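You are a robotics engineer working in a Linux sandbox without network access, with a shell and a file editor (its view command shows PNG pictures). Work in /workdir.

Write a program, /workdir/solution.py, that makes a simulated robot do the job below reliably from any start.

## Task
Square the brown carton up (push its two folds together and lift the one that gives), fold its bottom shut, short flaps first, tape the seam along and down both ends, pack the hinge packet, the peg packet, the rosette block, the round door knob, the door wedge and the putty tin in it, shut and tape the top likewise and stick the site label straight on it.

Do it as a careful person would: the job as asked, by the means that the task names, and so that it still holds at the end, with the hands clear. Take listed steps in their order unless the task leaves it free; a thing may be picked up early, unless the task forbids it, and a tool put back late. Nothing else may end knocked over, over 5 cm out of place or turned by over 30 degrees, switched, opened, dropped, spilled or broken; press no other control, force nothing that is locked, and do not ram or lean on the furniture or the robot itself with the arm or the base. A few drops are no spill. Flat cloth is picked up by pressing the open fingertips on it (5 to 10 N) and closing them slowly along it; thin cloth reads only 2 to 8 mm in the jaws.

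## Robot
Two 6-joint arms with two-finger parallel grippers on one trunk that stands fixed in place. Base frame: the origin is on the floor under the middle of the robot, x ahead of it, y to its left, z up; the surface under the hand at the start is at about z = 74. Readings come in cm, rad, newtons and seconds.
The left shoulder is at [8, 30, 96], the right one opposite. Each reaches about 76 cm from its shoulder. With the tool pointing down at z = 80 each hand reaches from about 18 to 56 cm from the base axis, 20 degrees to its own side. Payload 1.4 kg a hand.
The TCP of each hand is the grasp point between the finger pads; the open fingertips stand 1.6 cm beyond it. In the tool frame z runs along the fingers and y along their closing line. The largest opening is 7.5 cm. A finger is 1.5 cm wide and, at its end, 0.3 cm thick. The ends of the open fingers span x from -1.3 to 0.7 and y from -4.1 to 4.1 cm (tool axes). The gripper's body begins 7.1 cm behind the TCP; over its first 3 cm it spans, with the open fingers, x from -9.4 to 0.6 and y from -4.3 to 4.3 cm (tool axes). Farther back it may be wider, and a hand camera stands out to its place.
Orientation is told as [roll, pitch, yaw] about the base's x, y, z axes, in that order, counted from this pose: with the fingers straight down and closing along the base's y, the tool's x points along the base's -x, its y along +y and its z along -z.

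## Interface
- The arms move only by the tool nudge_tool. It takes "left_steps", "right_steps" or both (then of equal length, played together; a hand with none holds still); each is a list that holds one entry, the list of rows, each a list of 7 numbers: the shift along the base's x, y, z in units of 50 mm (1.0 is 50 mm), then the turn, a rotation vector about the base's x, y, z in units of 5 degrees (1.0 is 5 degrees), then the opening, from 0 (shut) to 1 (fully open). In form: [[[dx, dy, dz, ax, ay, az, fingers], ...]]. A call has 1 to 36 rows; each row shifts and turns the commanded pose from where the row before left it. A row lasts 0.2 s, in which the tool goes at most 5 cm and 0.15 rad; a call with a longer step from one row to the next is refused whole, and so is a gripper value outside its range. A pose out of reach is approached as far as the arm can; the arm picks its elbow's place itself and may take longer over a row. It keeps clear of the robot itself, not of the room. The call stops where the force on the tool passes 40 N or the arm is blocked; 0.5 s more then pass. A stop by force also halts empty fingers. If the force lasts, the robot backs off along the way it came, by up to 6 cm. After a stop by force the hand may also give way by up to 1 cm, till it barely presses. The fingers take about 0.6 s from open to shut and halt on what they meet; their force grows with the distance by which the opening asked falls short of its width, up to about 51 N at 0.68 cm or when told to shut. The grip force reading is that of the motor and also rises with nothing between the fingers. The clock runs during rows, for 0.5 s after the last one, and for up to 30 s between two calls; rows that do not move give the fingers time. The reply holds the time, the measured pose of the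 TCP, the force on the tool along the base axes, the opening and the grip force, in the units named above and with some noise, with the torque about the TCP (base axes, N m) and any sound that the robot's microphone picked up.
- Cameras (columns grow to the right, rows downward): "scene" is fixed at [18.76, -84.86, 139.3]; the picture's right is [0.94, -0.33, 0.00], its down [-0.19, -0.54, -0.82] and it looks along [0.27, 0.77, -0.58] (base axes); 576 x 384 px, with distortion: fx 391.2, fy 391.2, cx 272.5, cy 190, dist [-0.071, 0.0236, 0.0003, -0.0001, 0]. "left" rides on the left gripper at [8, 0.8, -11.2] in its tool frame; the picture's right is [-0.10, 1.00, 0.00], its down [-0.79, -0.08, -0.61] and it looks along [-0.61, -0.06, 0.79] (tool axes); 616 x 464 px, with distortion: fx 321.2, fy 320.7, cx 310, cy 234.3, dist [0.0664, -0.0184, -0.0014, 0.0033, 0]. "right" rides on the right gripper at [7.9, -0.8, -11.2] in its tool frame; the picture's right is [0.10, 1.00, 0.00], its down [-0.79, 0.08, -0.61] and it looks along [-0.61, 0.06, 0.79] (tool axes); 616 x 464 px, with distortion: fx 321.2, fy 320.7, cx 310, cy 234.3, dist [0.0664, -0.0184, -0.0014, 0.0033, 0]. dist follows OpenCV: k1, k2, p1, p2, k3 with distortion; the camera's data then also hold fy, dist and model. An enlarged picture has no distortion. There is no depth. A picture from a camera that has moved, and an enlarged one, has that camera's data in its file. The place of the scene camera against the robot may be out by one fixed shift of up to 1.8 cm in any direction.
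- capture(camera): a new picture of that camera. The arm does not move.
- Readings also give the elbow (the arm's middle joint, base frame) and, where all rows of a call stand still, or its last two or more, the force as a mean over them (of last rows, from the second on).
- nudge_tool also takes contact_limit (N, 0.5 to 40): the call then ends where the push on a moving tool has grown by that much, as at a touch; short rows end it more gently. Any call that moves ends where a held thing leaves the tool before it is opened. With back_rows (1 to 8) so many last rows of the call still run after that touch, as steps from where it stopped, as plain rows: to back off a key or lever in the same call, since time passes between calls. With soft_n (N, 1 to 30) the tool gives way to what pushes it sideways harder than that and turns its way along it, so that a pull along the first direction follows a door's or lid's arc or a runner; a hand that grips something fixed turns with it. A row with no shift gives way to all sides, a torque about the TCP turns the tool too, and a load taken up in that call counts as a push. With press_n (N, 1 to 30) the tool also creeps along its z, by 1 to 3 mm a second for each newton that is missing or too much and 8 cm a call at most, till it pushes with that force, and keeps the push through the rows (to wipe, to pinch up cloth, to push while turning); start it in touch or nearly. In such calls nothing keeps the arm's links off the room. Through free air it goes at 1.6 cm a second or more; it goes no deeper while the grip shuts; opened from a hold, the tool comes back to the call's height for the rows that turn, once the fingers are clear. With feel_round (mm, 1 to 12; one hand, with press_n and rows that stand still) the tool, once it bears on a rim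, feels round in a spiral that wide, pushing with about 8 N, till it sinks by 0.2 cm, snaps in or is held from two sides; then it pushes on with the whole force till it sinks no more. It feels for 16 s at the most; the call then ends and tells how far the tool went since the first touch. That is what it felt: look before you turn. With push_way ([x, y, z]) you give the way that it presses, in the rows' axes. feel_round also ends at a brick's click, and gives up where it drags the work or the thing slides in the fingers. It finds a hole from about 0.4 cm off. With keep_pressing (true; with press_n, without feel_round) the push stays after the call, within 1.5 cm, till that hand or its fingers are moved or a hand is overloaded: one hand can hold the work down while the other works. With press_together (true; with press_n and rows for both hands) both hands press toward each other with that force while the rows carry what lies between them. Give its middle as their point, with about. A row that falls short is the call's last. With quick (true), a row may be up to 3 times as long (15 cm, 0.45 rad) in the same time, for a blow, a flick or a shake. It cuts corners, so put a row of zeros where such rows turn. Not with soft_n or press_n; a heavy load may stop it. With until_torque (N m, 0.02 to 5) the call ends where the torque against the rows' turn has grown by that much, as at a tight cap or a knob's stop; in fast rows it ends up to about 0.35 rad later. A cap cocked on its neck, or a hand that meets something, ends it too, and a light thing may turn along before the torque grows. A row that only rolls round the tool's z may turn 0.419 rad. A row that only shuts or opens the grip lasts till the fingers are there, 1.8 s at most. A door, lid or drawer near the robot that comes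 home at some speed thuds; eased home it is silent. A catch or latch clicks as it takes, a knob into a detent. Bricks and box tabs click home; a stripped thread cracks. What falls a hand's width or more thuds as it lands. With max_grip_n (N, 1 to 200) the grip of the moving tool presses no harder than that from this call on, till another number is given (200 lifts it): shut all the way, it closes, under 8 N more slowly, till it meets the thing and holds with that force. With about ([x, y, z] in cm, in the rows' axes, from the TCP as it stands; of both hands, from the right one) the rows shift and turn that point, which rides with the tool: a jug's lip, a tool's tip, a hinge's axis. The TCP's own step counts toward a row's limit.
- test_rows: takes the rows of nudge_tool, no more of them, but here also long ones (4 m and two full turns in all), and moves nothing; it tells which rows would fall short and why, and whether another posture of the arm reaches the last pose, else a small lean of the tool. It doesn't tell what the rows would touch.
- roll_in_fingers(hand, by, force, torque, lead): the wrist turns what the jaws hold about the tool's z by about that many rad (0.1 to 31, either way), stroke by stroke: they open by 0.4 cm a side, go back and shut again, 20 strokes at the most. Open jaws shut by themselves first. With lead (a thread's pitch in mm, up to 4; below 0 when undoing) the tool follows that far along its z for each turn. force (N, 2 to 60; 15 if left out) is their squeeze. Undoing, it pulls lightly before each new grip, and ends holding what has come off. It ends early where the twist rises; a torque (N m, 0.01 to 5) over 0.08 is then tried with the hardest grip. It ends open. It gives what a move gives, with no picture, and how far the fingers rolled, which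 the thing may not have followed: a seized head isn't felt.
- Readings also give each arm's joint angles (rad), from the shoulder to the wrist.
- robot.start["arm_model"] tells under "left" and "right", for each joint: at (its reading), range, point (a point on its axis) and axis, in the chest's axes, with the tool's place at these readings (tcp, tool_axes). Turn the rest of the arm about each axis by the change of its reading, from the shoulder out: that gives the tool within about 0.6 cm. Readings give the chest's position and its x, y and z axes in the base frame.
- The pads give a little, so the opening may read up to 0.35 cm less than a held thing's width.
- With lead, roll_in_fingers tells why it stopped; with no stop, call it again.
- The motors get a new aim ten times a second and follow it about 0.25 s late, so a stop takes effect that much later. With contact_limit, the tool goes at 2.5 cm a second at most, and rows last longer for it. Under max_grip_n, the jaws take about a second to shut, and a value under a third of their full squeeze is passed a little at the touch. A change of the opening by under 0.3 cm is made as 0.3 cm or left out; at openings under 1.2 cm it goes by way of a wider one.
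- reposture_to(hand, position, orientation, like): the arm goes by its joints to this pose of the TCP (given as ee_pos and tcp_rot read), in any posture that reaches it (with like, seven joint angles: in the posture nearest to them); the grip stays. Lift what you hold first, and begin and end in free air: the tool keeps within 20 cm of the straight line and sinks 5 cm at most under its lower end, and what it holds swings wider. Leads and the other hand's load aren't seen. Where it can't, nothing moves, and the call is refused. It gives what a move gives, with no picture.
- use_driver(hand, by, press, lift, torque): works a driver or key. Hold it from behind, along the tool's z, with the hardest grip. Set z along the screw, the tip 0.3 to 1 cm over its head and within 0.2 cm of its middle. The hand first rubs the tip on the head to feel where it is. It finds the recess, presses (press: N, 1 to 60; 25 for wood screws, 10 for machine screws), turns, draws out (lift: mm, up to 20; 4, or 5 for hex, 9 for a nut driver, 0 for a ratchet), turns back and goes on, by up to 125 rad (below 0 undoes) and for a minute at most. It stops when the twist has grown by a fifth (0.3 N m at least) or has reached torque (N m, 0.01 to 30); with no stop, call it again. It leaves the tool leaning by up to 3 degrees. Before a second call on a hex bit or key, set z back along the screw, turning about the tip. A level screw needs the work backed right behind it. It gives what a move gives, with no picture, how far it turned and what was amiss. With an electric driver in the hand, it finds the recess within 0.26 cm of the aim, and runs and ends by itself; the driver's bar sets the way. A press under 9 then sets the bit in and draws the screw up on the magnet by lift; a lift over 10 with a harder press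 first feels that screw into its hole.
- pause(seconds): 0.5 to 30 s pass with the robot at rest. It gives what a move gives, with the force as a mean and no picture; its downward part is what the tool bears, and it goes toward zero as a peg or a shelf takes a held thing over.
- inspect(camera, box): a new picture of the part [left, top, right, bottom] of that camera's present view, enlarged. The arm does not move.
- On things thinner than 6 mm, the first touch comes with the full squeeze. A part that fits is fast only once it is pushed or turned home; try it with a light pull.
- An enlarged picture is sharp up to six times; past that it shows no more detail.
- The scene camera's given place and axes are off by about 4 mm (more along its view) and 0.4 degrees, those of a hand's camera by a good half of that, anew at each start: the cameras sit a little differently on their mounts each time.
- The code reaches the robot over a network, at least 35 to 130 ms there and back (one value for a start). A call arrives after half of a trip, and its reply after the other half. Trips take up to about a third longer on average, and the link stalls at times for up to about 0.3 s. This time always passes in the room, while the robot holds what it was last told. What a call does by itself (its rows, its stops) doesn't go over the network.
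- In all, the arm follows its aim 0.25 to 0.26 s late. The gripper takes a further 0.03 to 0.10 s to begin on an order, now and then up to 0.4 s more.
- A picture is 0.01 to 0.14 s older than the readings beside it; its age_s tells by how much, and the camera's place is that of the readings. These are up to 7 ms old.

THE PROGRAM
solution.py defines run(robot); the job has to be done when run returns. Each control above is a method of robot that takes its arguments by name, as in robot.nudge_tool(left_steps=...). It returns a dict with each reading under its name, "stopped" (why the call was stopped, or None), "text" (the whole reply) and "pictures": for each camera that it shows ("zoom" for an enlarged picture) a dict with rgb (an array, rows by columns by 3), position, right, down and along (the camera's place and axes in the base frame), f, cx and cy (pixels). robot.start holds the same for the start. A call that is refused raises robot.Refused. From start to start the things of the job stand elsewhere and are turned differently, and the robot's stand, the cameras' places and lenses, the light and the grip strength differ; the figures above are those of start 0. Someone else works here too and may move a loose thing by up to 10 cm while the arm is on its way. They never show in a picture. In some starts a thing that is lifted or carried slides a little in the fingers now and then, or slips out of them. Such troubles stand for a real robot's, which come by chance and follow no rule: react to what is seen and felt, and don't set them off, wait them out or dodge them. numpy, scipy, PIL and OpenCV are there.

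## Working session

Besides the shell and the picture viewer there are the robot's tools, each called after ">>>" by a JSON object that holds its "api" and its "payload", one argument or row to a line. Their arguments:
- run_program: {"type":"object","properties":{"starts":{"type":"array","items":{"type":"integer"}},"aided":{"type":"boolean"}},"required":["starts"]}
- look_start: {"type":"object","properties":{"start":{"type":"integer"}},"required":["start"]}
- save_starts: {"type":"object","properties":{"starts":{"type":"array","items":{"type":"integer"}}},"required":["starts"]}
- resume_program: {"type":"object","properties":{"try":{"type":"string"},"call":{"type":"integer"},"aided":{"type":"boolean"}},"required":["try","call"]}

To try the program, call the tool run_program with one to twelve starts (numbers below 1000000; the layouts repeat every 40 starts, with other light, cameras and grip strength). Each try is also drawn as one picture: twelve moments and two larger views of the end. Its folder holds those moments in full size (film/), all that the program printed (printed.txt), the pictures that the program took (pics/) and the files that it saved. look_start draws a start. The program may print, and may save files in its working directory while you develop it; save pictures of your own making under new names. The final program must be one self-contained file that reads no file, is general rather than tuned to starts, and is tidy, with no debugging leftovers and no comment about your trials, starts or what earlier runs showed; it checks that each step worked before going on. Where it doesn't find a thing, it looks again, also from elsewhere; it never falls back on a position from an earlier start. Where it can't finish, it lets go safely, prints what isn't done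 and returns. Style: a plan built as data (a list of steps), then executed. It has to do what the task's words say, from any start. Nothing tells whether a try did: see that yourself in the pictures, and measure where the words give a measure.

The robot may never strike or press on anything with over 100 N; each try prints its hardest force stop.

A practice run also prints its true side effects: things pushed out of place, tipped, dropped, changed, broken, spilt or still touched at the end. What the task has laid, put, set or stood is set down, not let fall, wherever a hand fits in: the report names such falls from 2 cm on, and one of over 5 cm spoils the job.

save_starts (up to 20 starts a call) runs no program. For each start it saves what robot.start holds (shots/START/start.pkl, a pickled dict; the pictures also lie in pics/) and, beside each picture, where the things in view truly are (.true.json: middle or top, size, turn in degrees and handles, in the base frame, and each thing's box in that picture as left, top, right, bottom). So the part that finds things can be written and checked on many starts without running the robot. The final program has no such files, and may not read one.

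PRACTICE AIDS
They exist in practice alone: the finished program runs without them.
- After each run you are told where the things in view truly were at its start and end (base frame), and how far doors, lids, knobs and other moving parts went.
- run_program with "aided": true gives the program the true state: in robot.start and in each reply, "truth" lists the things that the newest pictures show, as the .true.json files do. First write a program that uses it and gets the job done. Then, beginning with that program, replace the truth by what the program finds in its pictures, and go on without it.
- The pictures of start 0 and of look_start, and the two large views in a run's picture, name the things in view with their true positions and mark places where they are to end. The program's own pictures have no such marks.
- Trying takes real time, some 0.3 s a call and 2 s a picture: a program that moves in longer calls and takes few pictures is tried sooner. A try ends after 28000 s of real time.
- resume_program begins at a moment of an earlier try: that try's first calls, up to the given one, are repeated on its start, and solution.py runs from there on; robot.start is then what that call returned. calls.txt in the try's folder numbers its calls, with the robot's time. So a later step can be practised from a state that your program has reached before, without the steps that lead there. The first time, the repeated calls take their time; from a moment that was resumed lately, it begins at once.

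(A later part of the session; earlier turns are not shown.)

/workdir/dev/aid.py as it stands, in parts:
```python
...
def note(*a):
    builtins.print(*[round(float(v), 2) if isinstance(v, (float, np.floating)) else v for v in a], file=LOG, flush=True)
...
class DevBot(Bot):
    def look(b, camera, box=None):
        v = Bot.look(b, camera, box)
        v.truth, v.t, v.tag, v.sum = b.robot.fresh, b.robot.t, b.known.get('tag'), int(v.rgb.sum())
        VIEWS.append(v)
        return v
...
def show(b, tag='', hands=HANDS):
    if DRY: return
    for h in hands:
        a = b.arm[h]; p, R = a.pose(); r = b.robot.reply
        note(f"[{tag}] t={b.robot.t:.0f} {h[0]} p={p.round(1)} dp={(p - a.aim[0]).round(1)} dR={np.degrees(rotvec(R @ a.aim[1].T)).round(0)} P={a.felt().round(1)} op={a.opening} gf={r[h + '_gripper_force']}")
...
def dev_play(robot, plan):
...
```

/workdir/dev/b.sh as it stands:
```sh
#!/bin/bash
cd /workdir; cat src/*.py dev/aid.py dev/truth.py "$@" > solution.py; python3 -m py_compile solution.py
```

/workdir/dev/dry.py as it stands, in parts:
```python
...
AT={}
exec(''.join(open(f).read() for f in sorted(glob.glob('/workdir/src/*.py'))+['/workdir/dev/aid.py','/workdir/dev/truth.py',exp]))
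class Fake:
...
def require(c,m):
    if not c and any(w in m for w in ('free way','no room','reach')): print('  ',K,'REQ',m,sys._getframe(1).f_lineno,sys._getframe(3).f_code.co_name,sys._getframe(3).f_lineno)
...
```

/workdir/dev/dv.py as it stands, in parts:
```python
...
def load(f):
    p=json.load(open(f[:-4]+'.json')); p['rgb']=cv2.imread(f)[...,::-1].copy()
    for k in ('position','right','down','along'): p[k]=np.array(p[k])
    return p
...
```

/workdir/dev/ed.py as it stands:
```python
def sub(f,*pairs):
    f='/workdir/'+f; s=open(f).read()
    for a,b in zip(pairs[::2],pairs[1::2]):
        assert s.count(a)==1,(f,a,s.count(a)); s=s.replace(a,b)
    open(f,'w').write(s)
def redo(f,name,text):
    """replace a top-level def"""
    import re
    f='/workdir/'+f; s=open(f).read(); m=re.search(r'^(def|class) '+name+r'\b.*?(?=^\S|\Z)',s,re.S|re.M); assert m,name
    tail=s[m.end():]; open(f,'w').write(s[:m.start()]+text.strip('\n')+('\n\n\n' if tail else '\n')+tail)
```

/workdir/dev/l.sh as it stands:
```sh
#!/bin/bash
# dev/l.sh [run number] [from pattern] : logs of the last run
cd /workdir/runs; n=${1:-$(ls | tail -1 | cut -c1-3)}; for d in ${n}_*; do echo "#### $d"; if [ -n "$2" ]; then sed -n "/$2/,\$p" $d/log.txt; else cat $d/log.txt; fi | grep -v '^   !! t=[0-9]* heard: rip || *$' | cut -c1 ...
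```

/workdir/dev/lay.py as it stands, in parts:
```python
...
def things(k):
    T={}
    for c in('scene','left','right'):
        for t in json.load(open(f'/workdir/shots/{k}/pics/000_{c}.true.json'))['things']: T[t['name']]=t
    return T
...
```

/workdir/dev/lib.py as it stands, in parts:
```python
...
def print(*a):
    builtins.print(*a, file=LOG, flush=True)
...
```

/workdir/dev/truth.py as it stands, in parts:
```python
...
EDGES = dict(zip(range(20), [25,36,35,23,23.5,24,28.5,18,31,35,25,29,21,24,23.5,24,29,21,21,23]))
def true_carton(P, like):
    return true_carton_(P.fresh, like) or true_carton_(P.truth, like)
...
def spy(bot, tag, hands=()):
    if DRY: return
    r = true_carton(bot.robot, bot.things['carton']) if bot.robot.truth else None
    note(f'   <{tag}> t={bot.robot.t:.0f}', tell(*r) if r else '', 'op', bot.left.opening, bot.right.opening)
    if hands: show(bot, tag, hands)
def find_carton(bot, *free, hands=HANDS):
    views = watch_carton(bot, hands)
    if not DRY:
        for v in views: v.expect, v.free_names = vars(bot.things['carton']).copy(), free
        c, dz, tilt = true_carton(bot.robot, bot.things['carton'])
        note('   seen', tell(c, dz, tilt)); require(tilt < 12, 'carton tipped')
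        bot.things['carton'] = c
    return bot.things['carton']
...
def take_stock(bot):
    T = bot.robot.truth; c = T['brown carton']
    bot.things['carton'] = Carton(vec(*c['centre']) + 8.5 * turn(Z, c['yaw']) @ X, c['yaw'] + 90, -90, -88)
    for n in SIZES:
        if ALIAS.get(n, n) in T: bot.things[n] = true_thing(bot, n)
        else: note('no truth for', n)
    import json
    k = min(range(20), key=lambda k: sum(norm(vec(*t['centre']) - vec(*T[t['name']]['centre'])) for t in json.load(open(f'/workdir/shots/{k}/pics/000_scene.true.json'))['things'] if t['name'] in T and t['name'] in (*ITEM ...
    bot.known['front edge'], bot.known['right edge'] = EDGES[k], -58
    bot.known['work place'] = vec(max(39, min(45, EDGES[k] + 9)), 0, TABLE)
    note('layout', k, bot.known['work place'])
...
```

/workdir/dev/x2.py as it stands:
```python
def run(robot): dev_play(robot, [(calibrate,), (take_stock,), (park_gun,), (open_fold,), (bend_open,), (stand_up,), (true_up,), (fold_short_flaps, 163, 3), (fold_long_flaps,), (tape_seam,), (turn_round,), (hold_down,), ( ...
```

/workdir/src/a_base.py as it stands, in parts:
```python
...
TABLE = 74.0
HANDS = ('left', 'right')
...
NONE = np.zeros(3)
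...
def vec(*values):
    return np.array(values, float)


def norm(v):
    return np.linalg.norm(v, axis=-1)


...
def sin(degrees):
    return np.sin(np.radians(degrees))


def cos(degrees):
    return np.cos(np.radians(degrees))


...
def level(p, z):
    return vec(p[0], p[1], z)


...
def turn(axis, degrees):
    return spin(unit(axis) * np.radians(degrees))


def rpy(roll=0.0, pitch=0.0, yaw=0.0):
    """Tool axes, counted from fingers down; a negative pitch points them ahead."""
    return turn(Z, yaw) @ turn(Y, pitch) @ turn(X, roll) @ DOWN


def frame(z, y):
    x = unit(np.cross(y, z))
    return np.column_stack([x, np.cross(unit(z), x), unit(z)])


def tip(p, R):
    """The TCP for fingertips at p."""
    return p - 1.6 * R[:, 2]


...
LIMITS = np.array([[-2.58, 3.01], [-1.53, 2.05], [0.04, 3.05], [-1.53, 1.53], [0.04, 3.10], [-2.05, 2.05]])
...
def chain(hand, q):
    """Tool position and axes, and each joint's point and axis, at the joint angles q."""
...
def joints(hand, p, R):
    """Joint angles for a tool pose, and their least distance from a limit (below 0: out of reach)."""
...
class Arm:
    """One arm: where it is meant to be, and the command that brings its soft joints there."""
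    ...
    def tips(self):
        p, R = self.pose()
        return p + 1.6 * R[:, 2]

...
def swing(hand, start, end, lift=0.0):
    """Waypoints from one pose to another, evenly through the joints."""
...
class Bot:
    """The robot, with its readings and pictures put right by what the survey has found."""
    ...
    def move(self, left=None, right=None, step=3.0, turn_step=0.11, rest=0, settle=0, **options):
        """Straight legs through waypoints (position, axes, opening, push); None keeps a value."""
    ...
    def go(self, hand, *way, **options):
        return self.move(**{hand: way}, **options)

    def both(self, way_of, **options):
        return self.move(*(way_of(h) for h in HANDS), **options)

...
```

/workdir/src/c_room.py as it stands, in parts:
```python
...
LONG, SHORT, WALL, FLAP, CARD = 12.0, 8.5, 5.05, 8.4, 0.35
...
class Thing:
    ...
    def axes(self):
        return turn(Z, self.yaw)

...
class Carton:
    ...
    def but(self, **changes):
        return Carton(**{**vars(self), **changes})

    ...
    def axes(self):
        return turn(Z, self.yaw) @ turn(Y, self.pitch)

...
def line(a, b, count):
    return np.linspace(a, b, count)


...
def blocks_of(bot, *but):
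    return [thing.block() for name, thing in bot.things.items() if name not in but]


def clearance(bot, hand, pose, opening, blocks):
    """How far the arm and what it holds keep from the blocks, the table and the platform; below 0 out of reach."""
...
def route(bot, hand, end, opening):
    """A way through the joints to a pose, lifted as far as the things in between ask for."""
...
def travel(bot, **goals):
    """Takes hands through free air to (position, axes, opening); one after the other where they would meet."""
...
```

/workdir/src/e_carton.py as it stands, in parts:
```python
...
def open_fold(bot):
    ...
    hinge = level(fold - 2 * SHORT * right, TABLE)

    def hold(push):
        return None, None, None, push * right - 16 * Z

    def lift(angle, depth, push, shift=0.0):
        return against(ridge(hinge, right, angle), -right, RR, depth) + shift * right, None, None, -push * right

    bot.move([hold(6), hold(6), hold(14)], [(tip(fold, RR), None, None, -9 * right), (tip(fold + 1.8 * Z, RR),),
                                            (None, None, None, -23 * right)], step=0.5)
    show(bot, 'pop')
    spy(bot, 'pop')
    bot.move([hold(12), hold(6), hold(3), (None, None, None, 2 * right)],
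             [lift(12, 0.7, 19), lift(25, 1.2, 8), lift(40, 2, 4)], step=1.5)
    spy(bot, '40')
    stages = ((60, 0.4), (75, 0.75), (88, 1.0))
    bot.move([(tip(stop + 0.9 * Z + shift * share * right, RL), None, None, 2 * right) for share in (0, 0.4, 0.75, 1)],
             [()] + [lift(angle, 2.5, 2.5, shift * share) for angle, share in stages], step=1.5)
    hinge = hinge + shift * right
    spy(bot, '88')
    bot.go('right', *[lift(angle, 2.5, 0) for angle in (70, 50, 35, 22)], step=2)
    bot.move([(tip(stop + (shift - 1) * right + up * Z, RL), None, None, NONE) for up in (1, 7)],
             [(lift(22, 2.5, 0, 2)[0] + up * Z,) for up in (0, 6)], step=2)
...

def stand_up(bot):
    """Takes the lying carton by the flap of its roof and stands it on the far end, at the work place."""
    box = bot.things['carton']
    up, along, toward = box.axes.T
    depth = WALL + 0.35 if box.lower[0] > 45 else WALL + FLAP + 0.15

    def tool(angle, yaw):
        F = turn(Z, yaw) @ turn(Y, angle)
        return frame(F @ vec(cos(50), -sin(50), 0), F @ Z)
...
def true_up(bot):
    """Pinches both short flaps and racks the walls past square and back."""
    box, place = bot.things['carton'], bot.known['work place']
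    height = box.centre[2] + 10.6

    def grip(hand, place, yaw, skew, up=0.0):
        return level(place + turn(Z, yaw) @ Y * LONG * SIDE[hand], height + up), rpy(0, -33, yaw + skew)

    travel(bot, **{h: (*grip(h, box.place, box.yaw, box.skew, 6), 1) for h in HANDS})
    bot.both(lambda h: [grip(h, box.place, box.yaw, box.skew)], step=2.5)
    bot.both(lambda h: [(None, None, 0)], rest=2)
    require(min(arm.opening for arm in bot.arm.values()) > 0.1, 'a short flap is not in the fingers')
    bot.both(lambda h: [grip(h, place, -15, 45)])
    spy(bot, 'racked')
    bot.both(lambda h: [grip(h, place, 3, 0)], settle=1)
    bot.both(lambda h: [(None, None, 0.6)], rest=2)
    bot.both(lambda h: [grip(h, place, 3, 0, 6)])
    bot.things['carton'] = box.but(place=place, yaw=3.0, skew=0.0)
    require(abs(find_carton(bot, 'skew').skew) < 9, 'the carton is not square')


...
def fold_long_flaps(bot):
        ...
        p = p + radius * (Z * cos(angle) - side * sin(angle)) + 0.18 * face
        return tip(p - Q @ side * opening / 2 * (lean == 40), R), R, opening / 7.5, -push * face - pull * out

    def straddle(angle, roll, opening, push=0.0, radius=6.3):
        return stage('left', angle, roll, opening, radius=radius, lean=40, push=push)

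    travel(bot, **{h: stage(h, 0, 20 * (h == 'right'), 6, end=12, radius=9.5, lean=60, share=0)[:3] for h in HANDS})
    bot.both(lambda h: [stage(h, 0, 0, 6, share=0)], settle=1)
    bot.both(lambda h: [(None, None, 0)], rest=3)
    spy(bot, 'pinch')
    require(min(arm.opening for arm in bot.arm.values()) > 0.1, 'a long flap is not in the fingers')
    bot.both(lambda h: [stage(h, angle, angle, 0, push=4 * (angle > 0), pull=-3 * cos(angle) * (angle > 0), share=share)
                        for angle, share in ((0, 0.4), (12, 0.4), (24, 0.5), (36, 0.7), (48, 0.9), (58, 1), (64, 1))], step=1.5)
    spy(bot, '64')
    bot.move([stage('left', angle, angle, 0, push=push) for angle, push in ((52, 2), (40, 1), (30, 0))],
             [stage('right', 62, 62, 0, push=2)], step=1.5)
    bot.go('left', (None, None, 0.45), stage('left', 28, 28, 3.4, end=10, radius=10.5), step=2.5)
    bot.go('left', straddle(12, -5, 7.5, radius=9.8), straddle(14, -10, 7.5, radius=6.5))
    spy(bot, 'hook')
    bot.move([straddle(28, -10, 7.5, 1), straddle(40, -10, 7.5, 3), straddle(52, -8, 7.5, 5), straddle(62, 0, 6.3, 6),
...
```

```bash
cd /workdir && W=150 dev/l.sh | sed 's/ up=.*\] / /'
```

```text
#### 063_start0
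resumed /workdir/runs/062_start0/index.pkl 124.9 0.07 bend_open
   !! t=130 left hand out of reach, approached as far as the arm can: row 20 (row 20: joint 3 at its end (1 is at the shoulder); short by 0.6 cm and 0
FAILED in 5 probe t=130 Trouble('a move was stopped')  | require:26 < move:274 < travel:676 < probe:1348
[fail] t=130 l p=[26.9  4.7 92.2] dp=[0. 0. 0.] dR=[0. 0. 0.] P=[0. 0. 0.] op=5.3 gf=0.0
[fail] t=130 r p=[ 29.1 -23.2 107.6] dp=[ 0.2 -0.   0.5] dR=[ 0. -2.  0.] P=[ 0.8  0.8 -1.4] op=7.5 gf=0.1
```

```bash
cd /workdir && cat >> dev/off.py <<'E'
def snap(run,name,nth=0):
    S=[s for s in pickle.load(open(f'/workdir/runs/{run}/state.pkl','rb')).values() if s['name']==name][nth]
    b=Bot.__new__(Bot); b.arm={h:Arm.__new__(Arm) for h in HANDS}
    for h in HANDS: b.arm[h].__dict__.update(S['arms'][h])
    b.left,b.right=b.arm['left'],b.arm['right']; b.things,b.known,b.mount=S['things'],S['known'],S['mount']; return b
E
cat > tmp/q.py <<'E'
import sys; sys.path.insert(0,'/workdir/dev')
from off import *
st=pickle.load(open('/workdir/shots/0/start.pkl','rb')); print([j['range'] for j in st['arm_model']['left']['joints']] if 'joints' in st['arm_model']['left'] else st['arm_model']['left'])
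bot=snap('062_start0','bend_open'); box=bot.things['carton']; print(bot.left.offset)
up, along, toward = box.axes.T
F = turn(Z, box.yaw) @ turn(Y, 20); R = frame(F @ vec(cos(50), -sin(50), 0), F @ Z)
start = box.centre + (SHORT + 0.1) * (up * cos(box.skew) + along * sin(box.skew)) + 10.9 * toward + 4 * along
for p,Q,_ in [(*bot.left.aim,0)]+route(bot,'left',(start-9*R[:,2],R),.7):
    q,m=joints('left',p,Q); print(p.round(1),np.degrees(q).round(),round(m,2),round(clearance(bot,'left',(p,Q),7.5,blocks_of(bot)),1))
E
python3 tmp/q.py | cut -c1-200 | awk 'NR<3 || NR%2==0'; tail -3 runs/063_start0/printed.txt | cut -c1-300
```

```text
{'at': [0.01937, 0.24853, 0.0, 1.6352, 1.25402, 1.5783, 0.01693], 'range': [[-2.58309, 3.01942], [-1.53589, 2.05949], [0.0, 0.0], [0.03491, 3.05433], [-1.53589, 1.53589], [0.03491, 3.10669], [-2.05949
[-0.01  0.02 -0.    0.07  0.    0.01]
[ 30.3  15.  105.7] [ 26. -18. 107.  57.  74. -28.] 0.53 13.4
[ 32.6  12.7 103. ] [ 30. -17. 114.  44.  77. -32.] 0.76 10.0
[ 34.1  10.4 100.5] [ 34. -15. 121.  31.  80. -37.] 0.93 7.1
[34.8  8.2 98.2] [ 38. -14. 128.  18.  83. -42.] 0.81 4.4
[34.9  6.3 96.2] [ 42. -13. 136.   5.  86. -46.] 0.68 2.0
[34.2  4.8 94.5] [ 46. -11. 143.  -9.  89. -51.] 0.55 0.1
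[33.   3.7 93.3] [ 50. -10. 150. -22.  92. -56.] 0.43 -1.4
[31.4  3.3 92.5] [ 54.  -9. 158. -35.  95. -60.] 0.3 -1.5
[29.5  3.5 92.2] [ 58.  -7. 165. -48.  97. -65.] 0.17 -0.0
[27.4  4.3 92.3] [ 62.  -6. 172. -61. 100. -69.] 0.04 0.1
```

```bash
cd /workdir && cat > tmp/e.py <<'E'
import sys; sys.path.insert(0,'/workdir/dev')
from ed import *
redo('src/c_room.py','route','''
def ways_between(hand, start, end):
    """Ways from pose to pose: through the joints, then over rising heights, then by postures off to the side."""
    for height in (0, 86, 92, 98, 104, 110):
        rise, fall = ([(q, R) for q in line(p, level(p, max(p[2], height)), int(max(height - p[2], 0) / 3) + 1)]
                      for p, R in (start, end))
        rise, fall = ([part[0]] + [pose for pose in part[1:] if joints(hand, *pose)[1] > 0] for part in (rise, fall))
        yield rise[1:] + swing(hand, rise[-1], fall[-1]) + fall[-2::-1]
    chance, ends = np.random.default_rng(0), np.array([joints(hand, *pose)[0] for pose in (start, end)])
    for spread in line(0.15, 0.5, 120):
        q = chance.dirichlet((1, 1)) @ ends + spread * chance.normal(size=6)
        by = chain(hand, np.clip(q, LIMITS[:, 0] + 0.1, LIMITS[:, 1] - 0.1))[:2]
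        yield swing(hand, start, by) + swing(hand, by, end)


def route(bot, hand, end, opening):
    """The first way to a pose that keeps clear of all things; at its ends it may be as near as they are."""
    start, blocks = bot.arm[hand].aim, blocks_of(bot)
    width = 7.5 * max(opening, bot.arm[hand].grip)
    ends = [(pose[0], clearance(bot, hand, pose, width, blocks)) for pose in (start, end)]
    best = (-np.inf, None)
    for way in ways_between(hand, start, end):
        spare = np.inf
        for pose in way:
            asked = min(2.5, *(free - 0.3 + 0.25 * norm(pose[0] - p) for p, free in ends))
            spare = min(spare, clearance(bot, hand, pose, width, blocks) - asked)
            if spare < best[0]:
                break
        if spare > best[0] + 0.2 or spare >= 0:
            best = spare, way
        if spare >= 0:
            break
    require(best[0] > -2, f'no free way for the {hand} hand')
    return [(*pose, opening) for pose in best[1]]
''')
redo('src/e_carton.py','stand_up','''
def pinch(bot, *hands):
    """Shuts the fingers on a flap; where they halt early, they get a second and a third go."""
    for _ in range(3):
        bot.move(**{h: [(None, None, 0)] for h in hands}, rest=2)
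        loose = [h for h in hands if bot.arm[h].opening > 0.6]
        if not loose:
            break
        note('loose', bot.left.opening, bot.right.opening)
        bot.move(**{h: [(None, None, min(1, bot.arm[h].opening / 7.5 + 0.15))] for h in loose}, rest=1)
    require(all(0.1 < bot.arm[h].opening < 1.2 for h in hands), 'a flap is not in the fingers')


def stand_up(bot):
    """Takes the lying carton by the flap of its roof and stands it on the far end, at the work place."""
    box = bot.things['carton']
    up, along, toward = box.axes.T
    depth = WALL + 0.35 if box.lower[0] > 45 else WALL + FLAP + 0.15

    def tool(angle, yaw):
        F = turn(Z, yaw) @ turn(Y, angle)
        return frame(F @ vec(cos(50), -sin(50), 0), F @ Z)

    start = box.centre + (SHORT + 0.1) * (up * cos(box.skew) + along * sin(box.skew)) + 10.9 * toward + 4 * along
    end = bot.known['work place'] + vec(SHORT + 0.1, 4, 0)
    first = max((20, 24, 28, 32), key=lambda angle: min(0.3, clearance(bot, 'left', (start + 4.8 * toward, tool(angle, box.yaw)), 5, [])))

    def stage(angle, lift=0.0):
        share = max(0, angle - first) / (90 - first)
        height = TABLE + (10.9 + depth) * sin(angle) + (start[2] - TABLE) * cos(angle) * (0.93 if share else 1) + lift
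        return level((start - 1.5 * toward) * (1 - share) + end * share, height), tool(max(angle, first), box.yaw * (1 - share))

    travel(bot, left=(start + 4.8 * toward, tool(first, box.yaw), 0.7))
    bot.go('left', (start,), step=2)
    spy(bot, 'at')
    bot.go('left', (start + 2 * Z, None, 0.45), stage(first - 4, 1.2), step=1, rest=1)
    spy(bot, 'lifted')
    pinch(bot, 'left')
    spy(bot, 'pinch')
    bot.go('left', *[stage(angle) for angle in (first + 8, 45, 60, 75)], stage(86, 1), step=2)
    bot.go('left', stage(90, -0.3), step=1, settle=1)
    spy(bot, 'down')
    bot.go('left', (None, None, 0.8), rest=3)
    p, R = bot.left.aim
    bot.go('left', (p + vec(-0.7, 2, 5), turn(Y, -20) @ R), (p + vec(-10, 16, 7), turn(Y, -25) @ R), step=1.5)
    bot.things['carton'] = box.but(place=bot.known['work place'], yaw=0.0, pitch=0.0)
    find_carton(bot, 'skew')
''')
sub('src/e_carton.py',
'''    bot.move([hold(6), hold(6), hold(14)], [(tip(fold, RR), None, None, -9 * right), (tip(fold + 1.8 * Z, RR),),
                                            (None, None, None, -23 * right)], step=0.5)
    show(bot, 'pop')
    spy(bot, 'pop')
    bot.move([hold(12), hold(6), hold(3), (None, None, None, 2 * right)],
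             [lift(12, 0.7, 19), lift(25, 1.2, 8), lift(40, 2, 4)], step=1.5)
''','''    bot.move([hold(6)], [(tip(fold, RR), None, None, -9 * right), (tip(fold + 1.5 * Z, RR),)], step=0.5)
    bot.move([hold(14), hold(14), hold(6), hold(3), (None, None, None, 2 * right)],
             [(tip(fold + 2.2 * Z, RR), None, None, -23 * right), lift(12, 0.7, 21), lift(25, 1.2, 8), lift(40, 2, 4)], step=0.7)
''',
'''    bot.both(lambda h: [(None, None, 0)], rest=2)
    require(min(arm.opening for arm in bot.arm.values()) > 0.1, 'a short flap is not in the fingers')
''','''    pinch(bot, *HANDS)
''',
'''    bot.both(lambda h: [(None, None, 0)], rest=3)
    spy(bot, 'pinch')
    require(min(arm.opening for arm in bot.arm.values()) > 0.1, 'a long flap is not in the fingers')
''','''    pinch(bot, *HANDS)
    spy(bot, 'pinch')
''')
sub('dev/truth.py',"= EDGES[k], -58","= EDGES[k], {5: -48}.get(k, -58)")
E
python3 tmp/e.py && time python3 dev/dry.py dev/x2.py 0 1 5 7 8 ; dev/b.sh dev/x2.py
```

```text
  0 stand_up: platform 0.5 l [27.  2. 91.] Ltravel:15<stand_up
  0 turn_round: platform 0.2 r [ 24. -13.  84.] Lswivel:14
  1 fold_long_flaps: margin -0.01 r [ 54.  -9. 100.] q=[ 10.  60.  20.  88.  31. -77.] Lfold_long_flaps:18
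  5 lay_over: feeder 0.6 r [ 43. -16.  83.] Lclasp:19
  5 stand_up: platform 0.5 l [27.  2. 91.] Ltravel:15<stand_up
  5 turn_round: platform 0.4 r [ 24. -11.  84.] Lswivel:14
  7 open_fold: putty tin 0.6 l [38. 37. 76.] Lopen_fold:17
  7 stand_up: platform -0.2 l [23. -1. 91.] Ltravel:15<stand_up
  7 fold_long_flaps: margin -0.02 l [36.  8. 96.] q=[ 11.  43.  82.  89.   9. -59.] Lfold_long_flaps:21
  7 lay_over: feeder 0.6 r [ 43. -16.  83.] Lclasp:19
  7 stand_up: platform 0.5 l [27.  2. 91.] Ltravel:15<stand_up
  7 turn_round: platform 0.5 r [ 24. -10.  84.] Lswivel:14
  8 open_fold: round door knob 0.7 l [36. 19. 75.] Lopen_fold:17
  8 bend_open: margin -0.12 r [ 52. -19.  97.] q=[  3.  61.  19.  95.  56. -23.] Lbend_open:27
  8 stand_up: platform 0.5 l [27.  2. 91.] Ltravel:15<stand_up
  8 turn_round: platform 0.6 r [ 25. -13.  84.] Lswivel:14
t 629
real	0m33.112s
user	0m32.992s
sys	0m0.067s
```

>>> {"api": "run_program", "payload": {
  "starts": [0,1,5],
  "aided": true
}}

```text
start 0: the program ran to its end; ended at 208 s after 132 calls; force stops 0; side effects: site carton front bottom is still touched; picture: runs/064_start0/film.png
truly, at the start (base frame, cm): brown carton middle [43.5, 4.0, 74.2], turned -90.0 degrees; hinge packet middle [35.1, 28.1, 75.4], turned -179.0 degrees; brown carton inside top [39.0, 4.0, 82.8], turned -90.0 degrees; peg packet middle [32.9, 41.0, 75.7], turned -21.0 degrees; rosette block middle [62.6, 12.4, 75.2], turned -23.0 degrees; round door knob middle [46.6, 30.4, 75.9], turned 103.0 degrees; door wedge middle [59.4, 23.2, 75.5], turned -88.0 degrees; putty tin middle [63.4, 35.5, 75.7], turned -34.0 degrees; site label middle [42.0, -50.0, 81.5], turned -90.0 degrees; brown carton back bottom flap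 middle [34.1, -13.0, 75.2], turned to 0.0 degrees (shut 90.0, open 0.0); brown carton front bottom flap middle [34.1, 4.0, 74.2], turned to 0.0 degrees (shut 90.0, open 0.0); brown carton left bottom flap middle [34.5, 7.5, 74.9], turned to 0.0 degrees (shut 90.0, open 0.0); brown carton right bottom flap middle [34.5, -16.5, 74.5], turned to -0.0 degrees (shut 90.0, open 0.0); brown carton back wall middle [43.5, -13.0, 75.2], turned to 178.0 degrees (shut 90.0, open 0.0); brown carton left wall middle [43.5, 7.5, 74.9], turned to 2.0 degrees (shut 90.0, open 0.0); brown carton right wall middle [43.5, -16.5, 74.5], turned to 2.0 degrees (shut 90.0, open 0.0)
truly, at the end (base frame, cm): brown carton middle [33.0, -5.5, 87.6], turned -96.0 degrees; hinge packet middle [35.1, 28.1, 75.4], turned -179.0 degrees; brown carton inside top [41.6, -6.5, 92.1], turned -96.0 degrees; peg packet middle [32.9, 41.0, 75.7], turned -21.0 degrees; rosette block middle [62.6, 12.4, 75.2], turned -23.0 degrees; putty tin middle [63.4, 35.5, 75.7], turned -34.0 degrees; site label middle [42.0, -50.0, 81.5], turned -90.0 degrees; brown carton left bottom flap middle [42.4, 1.2, 91.7], turned to 98.1 degrees (shut 90.0, open 0.0); brown carton left wall middle [43.0, 5.4, 87.6], turned to 88.8 degrees (shut 90.0, open 0.0); brown carton front bottom flap middle [37.3, -6.0, 92.6], turned to 90.6 degrees (shut 90.0, open 0.0); brown carton back bottom flap middle [47.8, -7.6, 96.3], turned to 34.1 degrees (shut 90.0, open 0.0); brown carton left top flap middle [43.0, 5.3, 78.6], turned to 1.1 degrees (shut 90.0, open 0.0); brown carton back wall middle [50.3, -7.8, 87.7], turned to 91.2 degrees (shut 90.0, open 0.0); brown carton right bottom flap middle [40.8, -14.6, 91.7], turned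 to 98.1 degrees (shut 90.0, open 0.0); brown carton front top flap middle [33.4, -5.6, 78.3], turned to 4.3 degrees (shut 90.0, open 0.0); brown carton back top flap middle [50.3, -7.8, 78.3], turned to -0.0 degrees (shut 90.0, open 0.0)
truly, parts that move: brown carton back bottom flap turns from 90 (shut) to 0 (open) degrees: 0 at the start, -1.8 to 61.1 on the way, 34.1 at the end; brown carton front bottom flap turns from 90 (shut) to 0 (open) degrees: 0 at the start, -1.9 to 90.6 on the way, 90.6 at the end; brown carton left bottom flap turns from 90 (shut) to 0 (open) degrees: 0 at the start, 0 to 167.4 on the way, 98.1 at the end; brown carton right bottom flap turns from 90 (shut) to 0 (open) degrees: -0 at the start, -0.1 to 168.4 on the way, 98.1 at the end; brown carton back wall turns from 90 (shut) to 0 (open) degrees: 178 at the start, 45 to 178 on the way, 91.2 at the end; brown carton left wall turns from 90 (shut) to 0 (open) degrees: 2 at the start, 2 to 129.5 on the way, 88.8 at the end; brown carton right wall turns from 90 (shut) to 0 (open) degrees: 2 at the start, 2 to 135 on the way, 88.8 at the end; brown carton back top flap turns from 90 (shut) to 0 (open) degrees: 0 at the start, 0 to 0.6 on the way, -0 at the end

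start 1: the program ran to its end; ended at 109 s after 70 calls; force stops 0; side effects: none; picture: runs/064_start1/film.png
truly, at the start (base frame, cm): brown carton middle [51.4, 7.5, 74.2], turned -82.0 degrees; hinge packet middle [55.8, 35.1, 75.4], turned 174.0 degrees; brown carton inside top [47.0, 6.9, 82.8], turned -82.0 degrees; peg packet middle [41.8, 29.2, 75.7], turned 12.0 degrees; rosette block middle [58.8, 25.9, 75.2], turned -161.0 degrees; round door knob middle [71.4, 27.9, 75.9], turned -109.0 degrees; door wedge middle [66.3, 39.3, 75.5], turned -24.0 degrees; putty tin middle [47.2, 49.9, 75.7], turned 116.0 degrees; site label middle [51.7, -48.6, 81.5], turned -111.0 degrees; brown carton front bottom flap middle [42.1, 6.2, 74.2], turned to 0.0 degrees (shut 90.0, open 0.0); brown carton back bottom flap middle [44.5, -10.6, 75.2], turned to 0.0 degrees (shut 90.0, open 0.0); brown carton left bottom flap middle [42.0, 9.8, 74.9], turned to 0.0 degrees (shut 90.0, open 0.0); brown carton right bottom flap middle [45.4, -14.0, 74.5], turned to -0.0 degrees (shut 90.0, open 0.0); brown carton back wall middle [53.8, -9.3, 75.2], turned to 178.0 degrees (shut 90.0, open 0.0); brown carton left wall middle [50.9, 11.0, 74.9], turned to 2.0 degrees (shut 90.0, open 0.0); brown carton front top flap middle [60.7, 8.8, 74.2], turned to 0.0 degrees (shut 90.0, open 0.0)
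truly, at the end (base frame, cm): brown carton middle [50.8, 12.3, 74.2], turned -83.0 degrees; hinge packet middle [55.8, 35.1, 75.4], turned 174.0 degrees; brown carton inside top [46.4, 11.7, 82.9], turned -83.0 degrees; peg packet middle [41.8, 29.2, 75.7], turned 12.0 degrees; rosette block middle [58.7, 28.3, 75.2], turned -169.0 degrees; round door knob middle [71.4, 27.9, 75.9], turned -109.0 degrees; door wedge middle [66.3, 39.3, 75.5], turned -24.0 degrees; putty tin middle [47.2, 49.9, 75.7], turned 116.0 degrees; site label middle [51.7, -48.6, 81.5], turned -111.0 degrees; brown carton left bottom flap middle [41.5, 14.7, 74.8], turned to 0.2 degrees (shut 90.0, open 0.0); brown carton front bottom flap middle [41.5, 11.1, 74.2], turned to -0.0 degrees (shut 90.0, open 0.0); blue tape gun middle [39.7, -36.8, 76.9], turned 44.0 degrees; brown carton left wall middle [50.4, 15.8, 74.9], turned to 2.0 degrees (shut 90.0, open 0.0); brown carton back bottom flap middle [43.6, -5.7, 75.1], turned to 0.4 degrees (shut 90.0, open 0.0); brown carton left top flap middle [59.3, 16.9, 74.8], turned to 0.2 degrees (shut 90.0, open 0.0); brown carton back wall middle [52.9, -4.6, 75.2], turned to 178.0 degrees (shut 90.0, open 0.0)
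truly, parts that move: brown carton front bottom flap turns from 90 (shut) to 0 (open) degrees: 0 at the start, 0 to 0 on the way, -0 at the end; brown carton back bottom flap turns from 90 (shut) to 0 (open) degrees: 0 at the start, 0 to 0.4 on the way, 0.4 at the end; brown carton left bottom flap turns from 90 (shut) to 0 (open) degrees: 0 at the start, 0 to 0.2 on the way, 0.2 at the end; brown carton right bottom flap turns from 90 (shut) to 0 (open) degrees: -0 at the start, -0.1 to -0 on the way, -0.1 at the end; brown carton back wall turns from 90 (shut) to 0 (open) degrees: 178 at the start, 178 to 178 on the way, 178 at the end; brown carton left wall turns from 90 (shut) to 0 (open) degrees: 2 at the start, 2 to 2 on the way, 2 at the end; brown carton front top flap turns from 90 (shut) to 0 (open) degrees: 0 at the start, 0 to 0 on the way, -0 at the end; brown carton left top flap turns from 90 (shut) to 0 (open) degrees: 0 at the start, 0 to 0.2 on the way, 0.2 at the end

start 5: the program ran to its end; ended at 90 s after 62 calls; force stops 0; side effects: site carton is still touched; picture: runs/064_start5/film.png
truly, at the start (base frame, cm): brown carton middle [46.5, 27.8, 74.2], turned -86.0 degrees; hinge packet middle [51.2, 57.0, 75.4], turned 30.0 degrees; brown carton inside top [42.1, 27.4, 82.8], turned -86.0 degrees; peg packet middle [31.3, 47.6, 75.7], turned -11.0 degrees; rosette block middle [37.3, 61.1, 75.2], turned -152.0 degrees; round door knob middle [40.0, 46.9, 75.9], turned -90.0 degrees; door wedge middle [51.2, 46.8, 75.5], turned 162.0 degrees; putty tin middle [67.3, 41.1, 75.7], turned 4.0 degrees; site label middle [41.3, -31.4, 81.5], turned -93.0 degrees; brown carton back bottom flap middle [38.4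, 10.1, 75.2], turned to 0.0 degrees (shut 90.0, open 0.0); brown carton back wall middle [47.7, 10.8, 75.2], turned to 178.0 degrees (shut 90.0, open 0.0); blue tape gun middle [46.8, -11.6, 76.9], turned -4.0 degrees; brown carton front bottom flap middle [37.2, 27.1, 74.2], turned to 0.0 degrees (shut 90.0, open 0.0); brown carton left bottom flap middle [37.3, 30.6, 74.9], turned to 0.0 degrees (shut 90.0, open 0.0); brown carton back top flap middle [57.1, 11.5, 75.2], turned to 0.0 degrees (shut 90.0, open 0.0); brown carton left wall middle [46.3, 31.3, 74.9], turned to 2.0 degrees (shut 90.0, open 0.0)
truly, at the end (base frame, cm): brown carton middle [46.4, 29.6, 74.3], turned -86.0 degrees; hinge packet middle [51.2, 57.0, 75.4], turned 30.0 degrees; brown carton inside top [42.0, 29.4, 82.9], turned -86.0 degrees; peg packet middle [31.3, 47.6, 75.7], turned -11.0 degrees; rosette block middle [37.3, 61.1, 75.2], turned -152.0 degrees; round door knob middle [40.0, 46.9, 75.9], turned -90.0 degrees; door wedge middle [51.2, 46.8, 75.5], turned 162.0 degrees; putty tin middle [67.3, 41.1, 75.7], turned 4.0 degrees; site label middle [41.3, -31.4, 81.5], turned -93.0 degrees; brown carton right wall middle [47.8, 9.2, 74.6], turned to 2.0 degrees (shut 90.0, open 0.0); brown carton left wall middle [46.2, 33.2, 74.9], turned to 2.0 degrees (shut 90.0, open 0.0); brown carton left bottom flap middle [37.2, 32.6, 75.0], turned to 0.0 degrees (shut 90.0, open 0.0); brown carton back wall middle [47.5, 12.7, 75.3], turned to 178.0 degrees (shut 90.0, open 0.0); brown carton right bottom flap middle [38.8, 8.6, 74.7], turned to -0.0 degrees (shut 90.0, open 0.0); brown carton left top flap middle [55.1, 33.7, 74.9], turned to 0.0 degrees (shut 90.0, open 0.0);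 brown carton front bottom flap middle [37.0, 29.0, 74.3], turned to 0.0 degrees (shut 90.0, open 0.0)
truly, parts that move: brown carton back bottom flap turns from 90 (shut) to 0 (open) degrees: 0 at the start, 0 to 0 on the way, 0 at the end; brown carton back wall turns from 90 (shut) to 0 (open) degrees: 178 at the start, 178 to 178 on the way, 178 at the end; brown carton front bottom flap turns from 90 (shut) to 0 (open) degrees: 0 at the start, 0 to 0 on the way, 0 at the end; brown carton left bottom flap turns from 90 (shut) to 0 (open) degrees: 0 at the start, 0 to 0 on the way, 0 at the end; brown carton back top flap turns from 90 (shut) to 0 (open) degrees: 0 at the start, 0 to 0 on the way, 0 at the end; brown carton left wall turns from 90 (shut) to 0 (open) degrees: 2 at the start, 2 to 2 on the way, 2 at the end; brown carton left top flap turns from 90 (shut) to 0 (open) degrees: 0 at the start, 0 to 0 on the way, 0 at the end; brown carton front top flap turns from 90 (shut) to 0 (open) degrees: 0 at the start, 0 to 0 on the way, 0 at the end
```

```bash
cd /workdir && W=170 dev/l.sh "" '== 2'
```

```text
#### 064_start0
== 2 park_gun t=68.7 call=51 cpu=1
touch [-0.02  0.22 -0.37] [0.55 0.   0.06]
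fold [0.94 2.85 0.34]
   <40> t=91 xy=[43.6 -2.4] yaw=0 skew=-54 up=[0 0 0 0] lo=[0 0 0 0] op 0.0 0.0
   <88> t=94 xy=[43.2  4.7] yaw=2 skew=-2 up=[0 0 0 0] lo=[3 0 0 0] op 0.0 0.0
   seen xy=[42.9 -3.2] yaw=-0 skew=-67 up=[0 0 0 0] lo=[0 0 0 0]
== 3 open_fold t=100.4 call=66 cpu=0
   <90> t=110 xy=[42.9  5.4] yaw=0 skew=-1 up=[0 0 0 0] lo=[3 0 0 0] op 0.0 5.05
   <press> t=112 xy=[43.  -0.8] yaw=-0 skew=2 up=[0 0 0 0] lo=[3 0 0 0] op 0.0 5.07
   <139> t=118 xy=[42.8  4.5] yaw=-0 skew=45 up=[0 0 0 0] lo=[0 0 0 0] op 0.0 5.0
   seen xy=[42.7 -3.7] yaw=-0 skew=-15 up=[0 0 0 0] lo=[0 0 0 0]
== 4 bend_open t=126.3 call=80 cpu=0
   <at> t=132 xy=[42.8 -3.9] yaw=-1 skew=-16 up=[0 0 0 2] lo=[0 0 0 0] op 5.3 7.5
   <lifted> t=135 xy=[40.5 -3.7] yaw=0 skew=-16 up=[ 0  0  0 -2] lo=[0 0 0 0] DZ=4.5 TILT=22 op 3.4 7.5
   <pinch> t=136 xy=[40.4 -3.7] yaw=0 skew=-16 up=[ 0  0  0 -2] lo=[0 0 0 0] DZ=5.2 TILT=26 op 0.27 7.5
   <down> t=142 xy=[40.9  2. ] yaw=-0 skew=-17 up=[0 0 0 1] lo=[0 0 0 0] DZ=5.5 TILT=90 op 0.27 7.5
   seen xy=[40.9  2.1] yaw=-0 skew=-17 up=[0 0 0 1] lo=[1 0 2 0]
== 5 stand_up t=149.6 call=93 cpu=0
   <racked> t=158 xy=[39.2 -1.1] yaw=-12 skew=40 up=[1 2 0 1] lo=[1 0 2 0] op 0.26 0.27
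   seen xy=[38.9 -0.3] yaw=4 skew=-4 up=[1 1 0 0] lo=[1 0 1 0]
== 6 true_up t=165.9 call=105 cpu=0
   <over> t=177 xy=[38.8 -0.7] yaw=7 skew=-4 up=[167 168  -1  -1] lo=[1 0 1 0] op 7.5 7.5
   seen xy=[38.8 -0.9] yaw=6 skew=-2 up=[108 108  -1  -1] lo=[1 0 1 0]
== 7 fold_short_flaps t=182.5 call=113 cpu=0
   <pinch> t=190 xy=[40. -1.] yaw=5 skew=-2 up=[103 103  -2   0] lo=[1 0 1 0] op 0.26 0.27
   <64> t=193 xy=[40.6 -5.3] yaw=-3 skew=-2 up=[98 99 54 53] lo=[1 0 1 0] op 0.27 0.48
   <hook> t=199 xy=[39.9 -4.2] yaw=1 skew=-1 up=[98 99 43 52] lo=[1 0 1 1] DZ=1.0 TILT=7 op 7.45 0.31
   <62> t=202 xy=[41.6 -5.3] yaw=-8 skew=-2 up=[98 99 51 55] lo=[1 0 1 0] op 6.31 0.27
   <out> t=204 xy=[41.7 -6.7] yaw=-9 skew=0 up=[98 98 57 61] lo=[1 0 1 0] op 6.29 1.38
   seen xy=[41.6 -6.6] yaw=-6 skew=-1 up=[98 98 91 34] lo=[1 0 4 0]
FAILED in 8 fold_long_flaps t=208 Trouble('the long flaps are not shut')  | require:26 < fold_long_flaps:975
[fail] t=208 l p=[38.9  3.8 93.7] dp=[-0.2 -0.7 -0.7] dR=[-2.  2.  1.] P=[  0.5   0.7 -16.5] op=4.74 gf=0.1
[fail] t=208 r p=[ 25.4 -24.3 110.3] dp=[0.2 0.3 0.8] dR=[ 1. -2.  1.] P=[-0.4 -0.2 -2.6] op=7.5 gf=0.0
#### 064_start1
== 2 park_gun t=75.3 call=51 cpu=1
touch [0.01 0.15 0.16] [ 0.37 -0.19 -0.04]
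fold [-0.06  2.9   0.03]
   <40> t=97 xy=[52.7 -0. ] yaw=8 skew=-88 up=[0 0 0 0] lo=[0 0 0 0] DZ=5.0 TILT=13 op 0.0 0.0
   <88> t=100 xy=[52.9  5.8] yaw=11 skew=-88 up=[0 0 0 0] lo=[0 0 0 0] DZ=9.1 TILT=26 op 0.0 0.0
   seen xy=[51.9  3.9] yaw=7 skew=-88 up=[0 0 0 0] lo=[0 0 0 0] DZ=0.3 TILT=1
FAILED in 3 open_fold t=108 Trouble('the fold has not given')  | require:26 < open_fold:814
[fail] t=108 l p=[ 38.4  19.6 101.9] dp=[-0.2 -0.4  0.1] dR=[-2.  1.  0.] P=[ 1.   0.6 -1. ] op=7.45 gf=0.0
[fail] t=108 r p=[ 39.2 -19.4 102.2] dp=[ 0.5 -0.1  0.4] dR=[ 0. -2. -0.] P=[ 0.4  0.8 -1.2] op=7.49 gf=0.1
#### 064_start5
== 2 park_gun t=73.3 call=51 cpu=1
touch [0.07 0.33 0.1 ] [0.19 0.03 0.2 ]
fold [0.3  3.04 0.38]
   !! t=90 stopped in row 5 (right hand): the arm was blocked (hand on something outside); the commanded pose is now the measured one || stopped in row 5 (right hand): th
FAILED in 3 open_fold t=90 Trouble('a move was stopped')  | require:26 < move:274 < open_fold:801
[fail] t=90 l p=[45.6 41.2 75.6] dp=[0. 0. 0.] dR=[0. 0. 0.] P=[0. 0. 0.] op=0.0 gf=40.2
[fail] t=90 r p=[48.5 -0.4 76.7] dp=[0. 0. 0.] dR=[0. 0. 0.] P=[0. 0. 0.] op=0.0 gf=42.7
```

```bash
cd /workdir
cat > dev/x3.py <<'E'
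def probe(bot):
    for lroll, rroll, pitch, hover in ((-25, -5, -20, .35), (-25, -5, -35, .35), (-25, -18, -20, .35), (-25, 6, -20, .35), (-25, 17, -20, .35), (-25, 30, -20, .35), (-45, -5, -20, .35), (-14, -5, -20, .35), (-25, -5, -20, .8), (-45, 30, -20, .7)):
        flat = bot.things['carton'] = true_carton(bot.robot, bot.things['carton'])[0]
        right = -flat.axes[:, 1]
        stop, fold = flat.place - 21.1 * right, flat.place + 22.5 * right
        RL, RR = rpy(lroll, -10, flat.yaw), rpy(rroll, pitch, flat.yaw)
        travel(bot, left=(tip(stop + 4 * Z, RL), RL, 0), right=(tip(fold + 4 * Z, RR), RR, 0))
        if hover == .35 and rroll == -5 and pitch == -20 and lroll == -25: bot.look('scene'); bot.look('left'); bot.look('right')
        bot.move([(tip(stop + 1.2 * Z, RL),)], [(tip(fold + 1.2 * Z, RR),)], step=1.5, settle=1)
        bot.move([(tip(stop, RL),), (None, None, None, -5 * Z)], [(tip(fold, RR),), (None, None, None, -2.5 * Z)], step=0.4, rest=1)
        z0 = bot.right.tips()[2]; fold = level(fold, z0 + hover)
        bot.move([(None, None, None, 3 * right - 16 * Z)], [(tip(fold, RR), None, None, NONE), (tip(fold - 3 * right, RR),), (None, None, None, -4 * right)], step=0.5)
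        z1 = bot.right.tips()[2] - z0
        fold = fold + right * ((bot.right.tips() - fold) @ right)
        hold = lambda push: (None, None, None, push * right - 16 * Z)
        th = lambda: (round(180 - bot.robot.truth['brown carton back wall']['now'], 1), round(bot.robot.truth['brown carton back wall']['centre'][2] - 75.2, 1))
        bot.move([hold(6)], [(tip(fold, RR), None, None, -9 * right), (tip(fold + 1.8 * Z, RR),)], step=0.5)
        out = [th()]
        for F in (12, 15):
            if out[-1][0] > 3.6: break
            bot.move([hold(F * .6)], [(None, None, None, -F * right)], rest=1); out.append(th())
        note((lroll, rroll, pitch, hover), round(z1, 2), out)
        bot.move([hold(3)], [(None, None, None, -8 * right), (tip(fold + .3 * Z, RR),)], step=.5)
        bot.move([(None, None, None, NONE), (tip(stop + 3 * Z, RL),)], [(tip(fold + .3 * Z + right, RR), None, None, NONE), (tip(fold + 3 * Z + 1.5 * right, RR),)], step=1.5)
        if th()[0] > 2.5: note('rest', th())
def run(robot): dev_play(robot, [(calibrate,), (take_stock,), (park_gun,), (probe,)])
E
dev/b.sh dev/x3.py
```

```text
(no output)
```

>>> {"api": "resume_program", "payload": {
  "try": "064_start1",
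  "call": 51,
  "aided": true
}}

```text
start 1: the program ran to its end; ended at 257 s after 103 calls; force stops 0; side effects: none; picture: runs/065_start1/film.png
truly, at the start (base frame, cm): brown carton middle [51.4, 7.5, 74.2], turned -82.0 degrees; hinge packet middle [55.8, 35.1, 75.4], turned 174.0 degrees; brown carton inside top [47.0, 6.9, 82.8], turned -82.0 degrees; peg packet middle [41.8, 29.2, 75.7], turned 12.0 degrees; rosette block middle [58.8, 25.9, 75.2], turned -161.0 degrees; round door knob middle [71.4, 27.9, 75.9], turned -109.0 degrees; door wedge middle [66.3, 39.3, 75.5], turned -24.0 degrees; putty tin middle [47.2, 49.9, 75.7], turned 116.0 degrees; site label middle [51.7, -48.6, 81.5], turned -111.0 degrees; brown carton front bottom flap middle [42.1, 6.2, 74.2], turned to 0.0 degrees (shut 90.0, open 0.0); brown carton back bottom flap middle [44.5, -10.6, 75.2], turned to 0.0 degrees (shut 90.0, open 0.0); brown carton left bottom flap middle [42.0, 9.8, 74.9], turned to 0.0 degrees (shut 90.0, open 0.0); brown carton right bottom flap middle [45.4, -14.0, 74.5], turned to -0.0 degrees (shut 90.0, open 0.0); brown carton back wall middle [53.8, -9.3, 75.2], turned to 178.0 degrees (shut 90.0, open 0.0); brown carton left wall middle [50.9, 11.0, 74.9], turned to 2.0 degrees (shut 90.0, open 0.0); brown carton front top flap middle [60.7, 8.8, 74.2], turned to 0.0 degrees (shut 90.0, open 0.0)
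truly, at the end (base frame, cm): brown carton middle [51.3, 8.3, 74.2], turned -83.0 degrees; hinge packet middle [55.8, 35.1, 75.4], turned 174.0 degrees; peg packet middle [41.8, 29.2, 75.7], turned 12.0 degrees; rosette block middle [58.8, 25.9, 75.2], turned -161.0 degrees; round door knob middle [71.4, 27.9, 75.9], turned -109.0 degrees; door wedge middle [66.3, 39.3, 75.5], turned -24.0 degrees; putty tin middle [47.2, 49.9, 75.7], turned 116.0 degrees; site label middle [51.7, -48.6, 81.5], turned -111.0 degrees; brown carton left wall middle [50.9, 11.8, 74.9], turned to 2.0 degrees (shut 90.0, open 0.0); brown carton right wall middle [53.8, -12.1, 74.5], turned to 2.0 degrees (shut 90.0, open 0.0); brown carton left top flap middle [59.8, 12.9, 74.9], turned to 0.0 degrees (shut 90.0, open 0.0); brown carton left bottom flap middle [42.0, 10.7, 74.9], turned to 0.0 degrees (shut 90.0, open 0.0); brown carton right bottom flap middle [44.9, -13.2, 74.5], turned to -0.1 degrees (shut 90.0, open 0.0); brown carton back wall middle [53.4, -8.6, 75.2], turned to 178.0 degrees (shut 90.0, open 0.0); brown carton right top flap middle [62.7, -11.0, 74.5], turned to -0.1 degrees (shut 90.0, open 0.0); brown carton back bottom flap middle [44.1, -9.7, 75.2], turned to 0.1 degrees (shut 90.0, open 0.0)
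truly, parts that move: brown carton front bottom flap turns from 90 (shut) to 0 (open) degrees: 0 at the start, 0 to 0.1 on the way, 0.1 at the end; brown carton back bottom flap turns from 90 (shut) to 0 (open) degrees: 0 at the start, 0 to 0.1 on the way, 0.1 at the end; brown carton left bottom flap turns from 90 (shut) to 0 (open) degrees: 0 at the start, 0 to 0 on the way, 0 at the end; brown carton right bottom flap turns from 90 (shut) to 0 (open) degrees: -0 at the start, -0.1 to -0 on the way, -0.1 at the end; brown carton back wall turns from 90 (shut) to 0 (open) degrees: 178 at the start, 178 to 178 on the way, 178 at the end; brown carton left wall turns from 90 (shut) to 0 (open) degrees: 2 at the start, 2 to 2.1 on the way, 2 at the end; brown carton front top flap turns from 90 (shut) to 0 (open) degrees: 0 at the start, 0 to 0 on the way, 0 at the end; brown carton left top flap turns from 90 (shut) to 0 (open) degrees: 0 at the start, 0 to 0 on the way, 0 at the end
```

```bash
cd /workdir && W=150 dev/l.sh
```

```text
#### 065_start1
resumed /workdir/runs/064_start1/index.pkl 75.3 0.05 park_gun
(-25, -5, -20, 0.35) 0.3 [(2.0, 0.8), (2.0, 0.8), (2.0, 0.9)]
(-25, -5, -35, 0.35) 0.3 [(2.0, 1.1), (2.0, 1.1), (2.0, 1.1)]
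(-25, -18, -20, 0.35) 0.41 [(2.0, 0.7), (2.0, 0.8), (2.0, 0.8)]
(-25, 6, -20, 0.35) 0.09 [(2.0, 0.9), (2.0, 0.9), (2.0, 1.0)]
(-25, 17, -20, 0.35) 0.12 [(2.0, 0.9), (2.0, 1.0), (2.0, 1.0)]
(-25, 30, -20, 0.35) 0.12 [(2.0, 1.0), (2.0, 1.1), (2.0, 1.1)]
(-45, -5, -20, 0.35) 0.37 [(2.0, 0.6), (2.0, 0.7), (2.0, 0.8)]
(-14, -5, -20, 0.35) 0.46 [(2.0, 0.7), (2.0, 0.7), (2.0, 0.8)]
(-25, -5, -20, 0.8) 0.62 [(2.0, 0.9), (2.0, 1.0), (2.0, 1.0)]
(-45, 30, -20, 0.7) 0.21 [(2.0, 1.1), (2.0, 1.4), (2.0, 1.5)]
== 3 probe t=256.9 call=154 cpu=1
```

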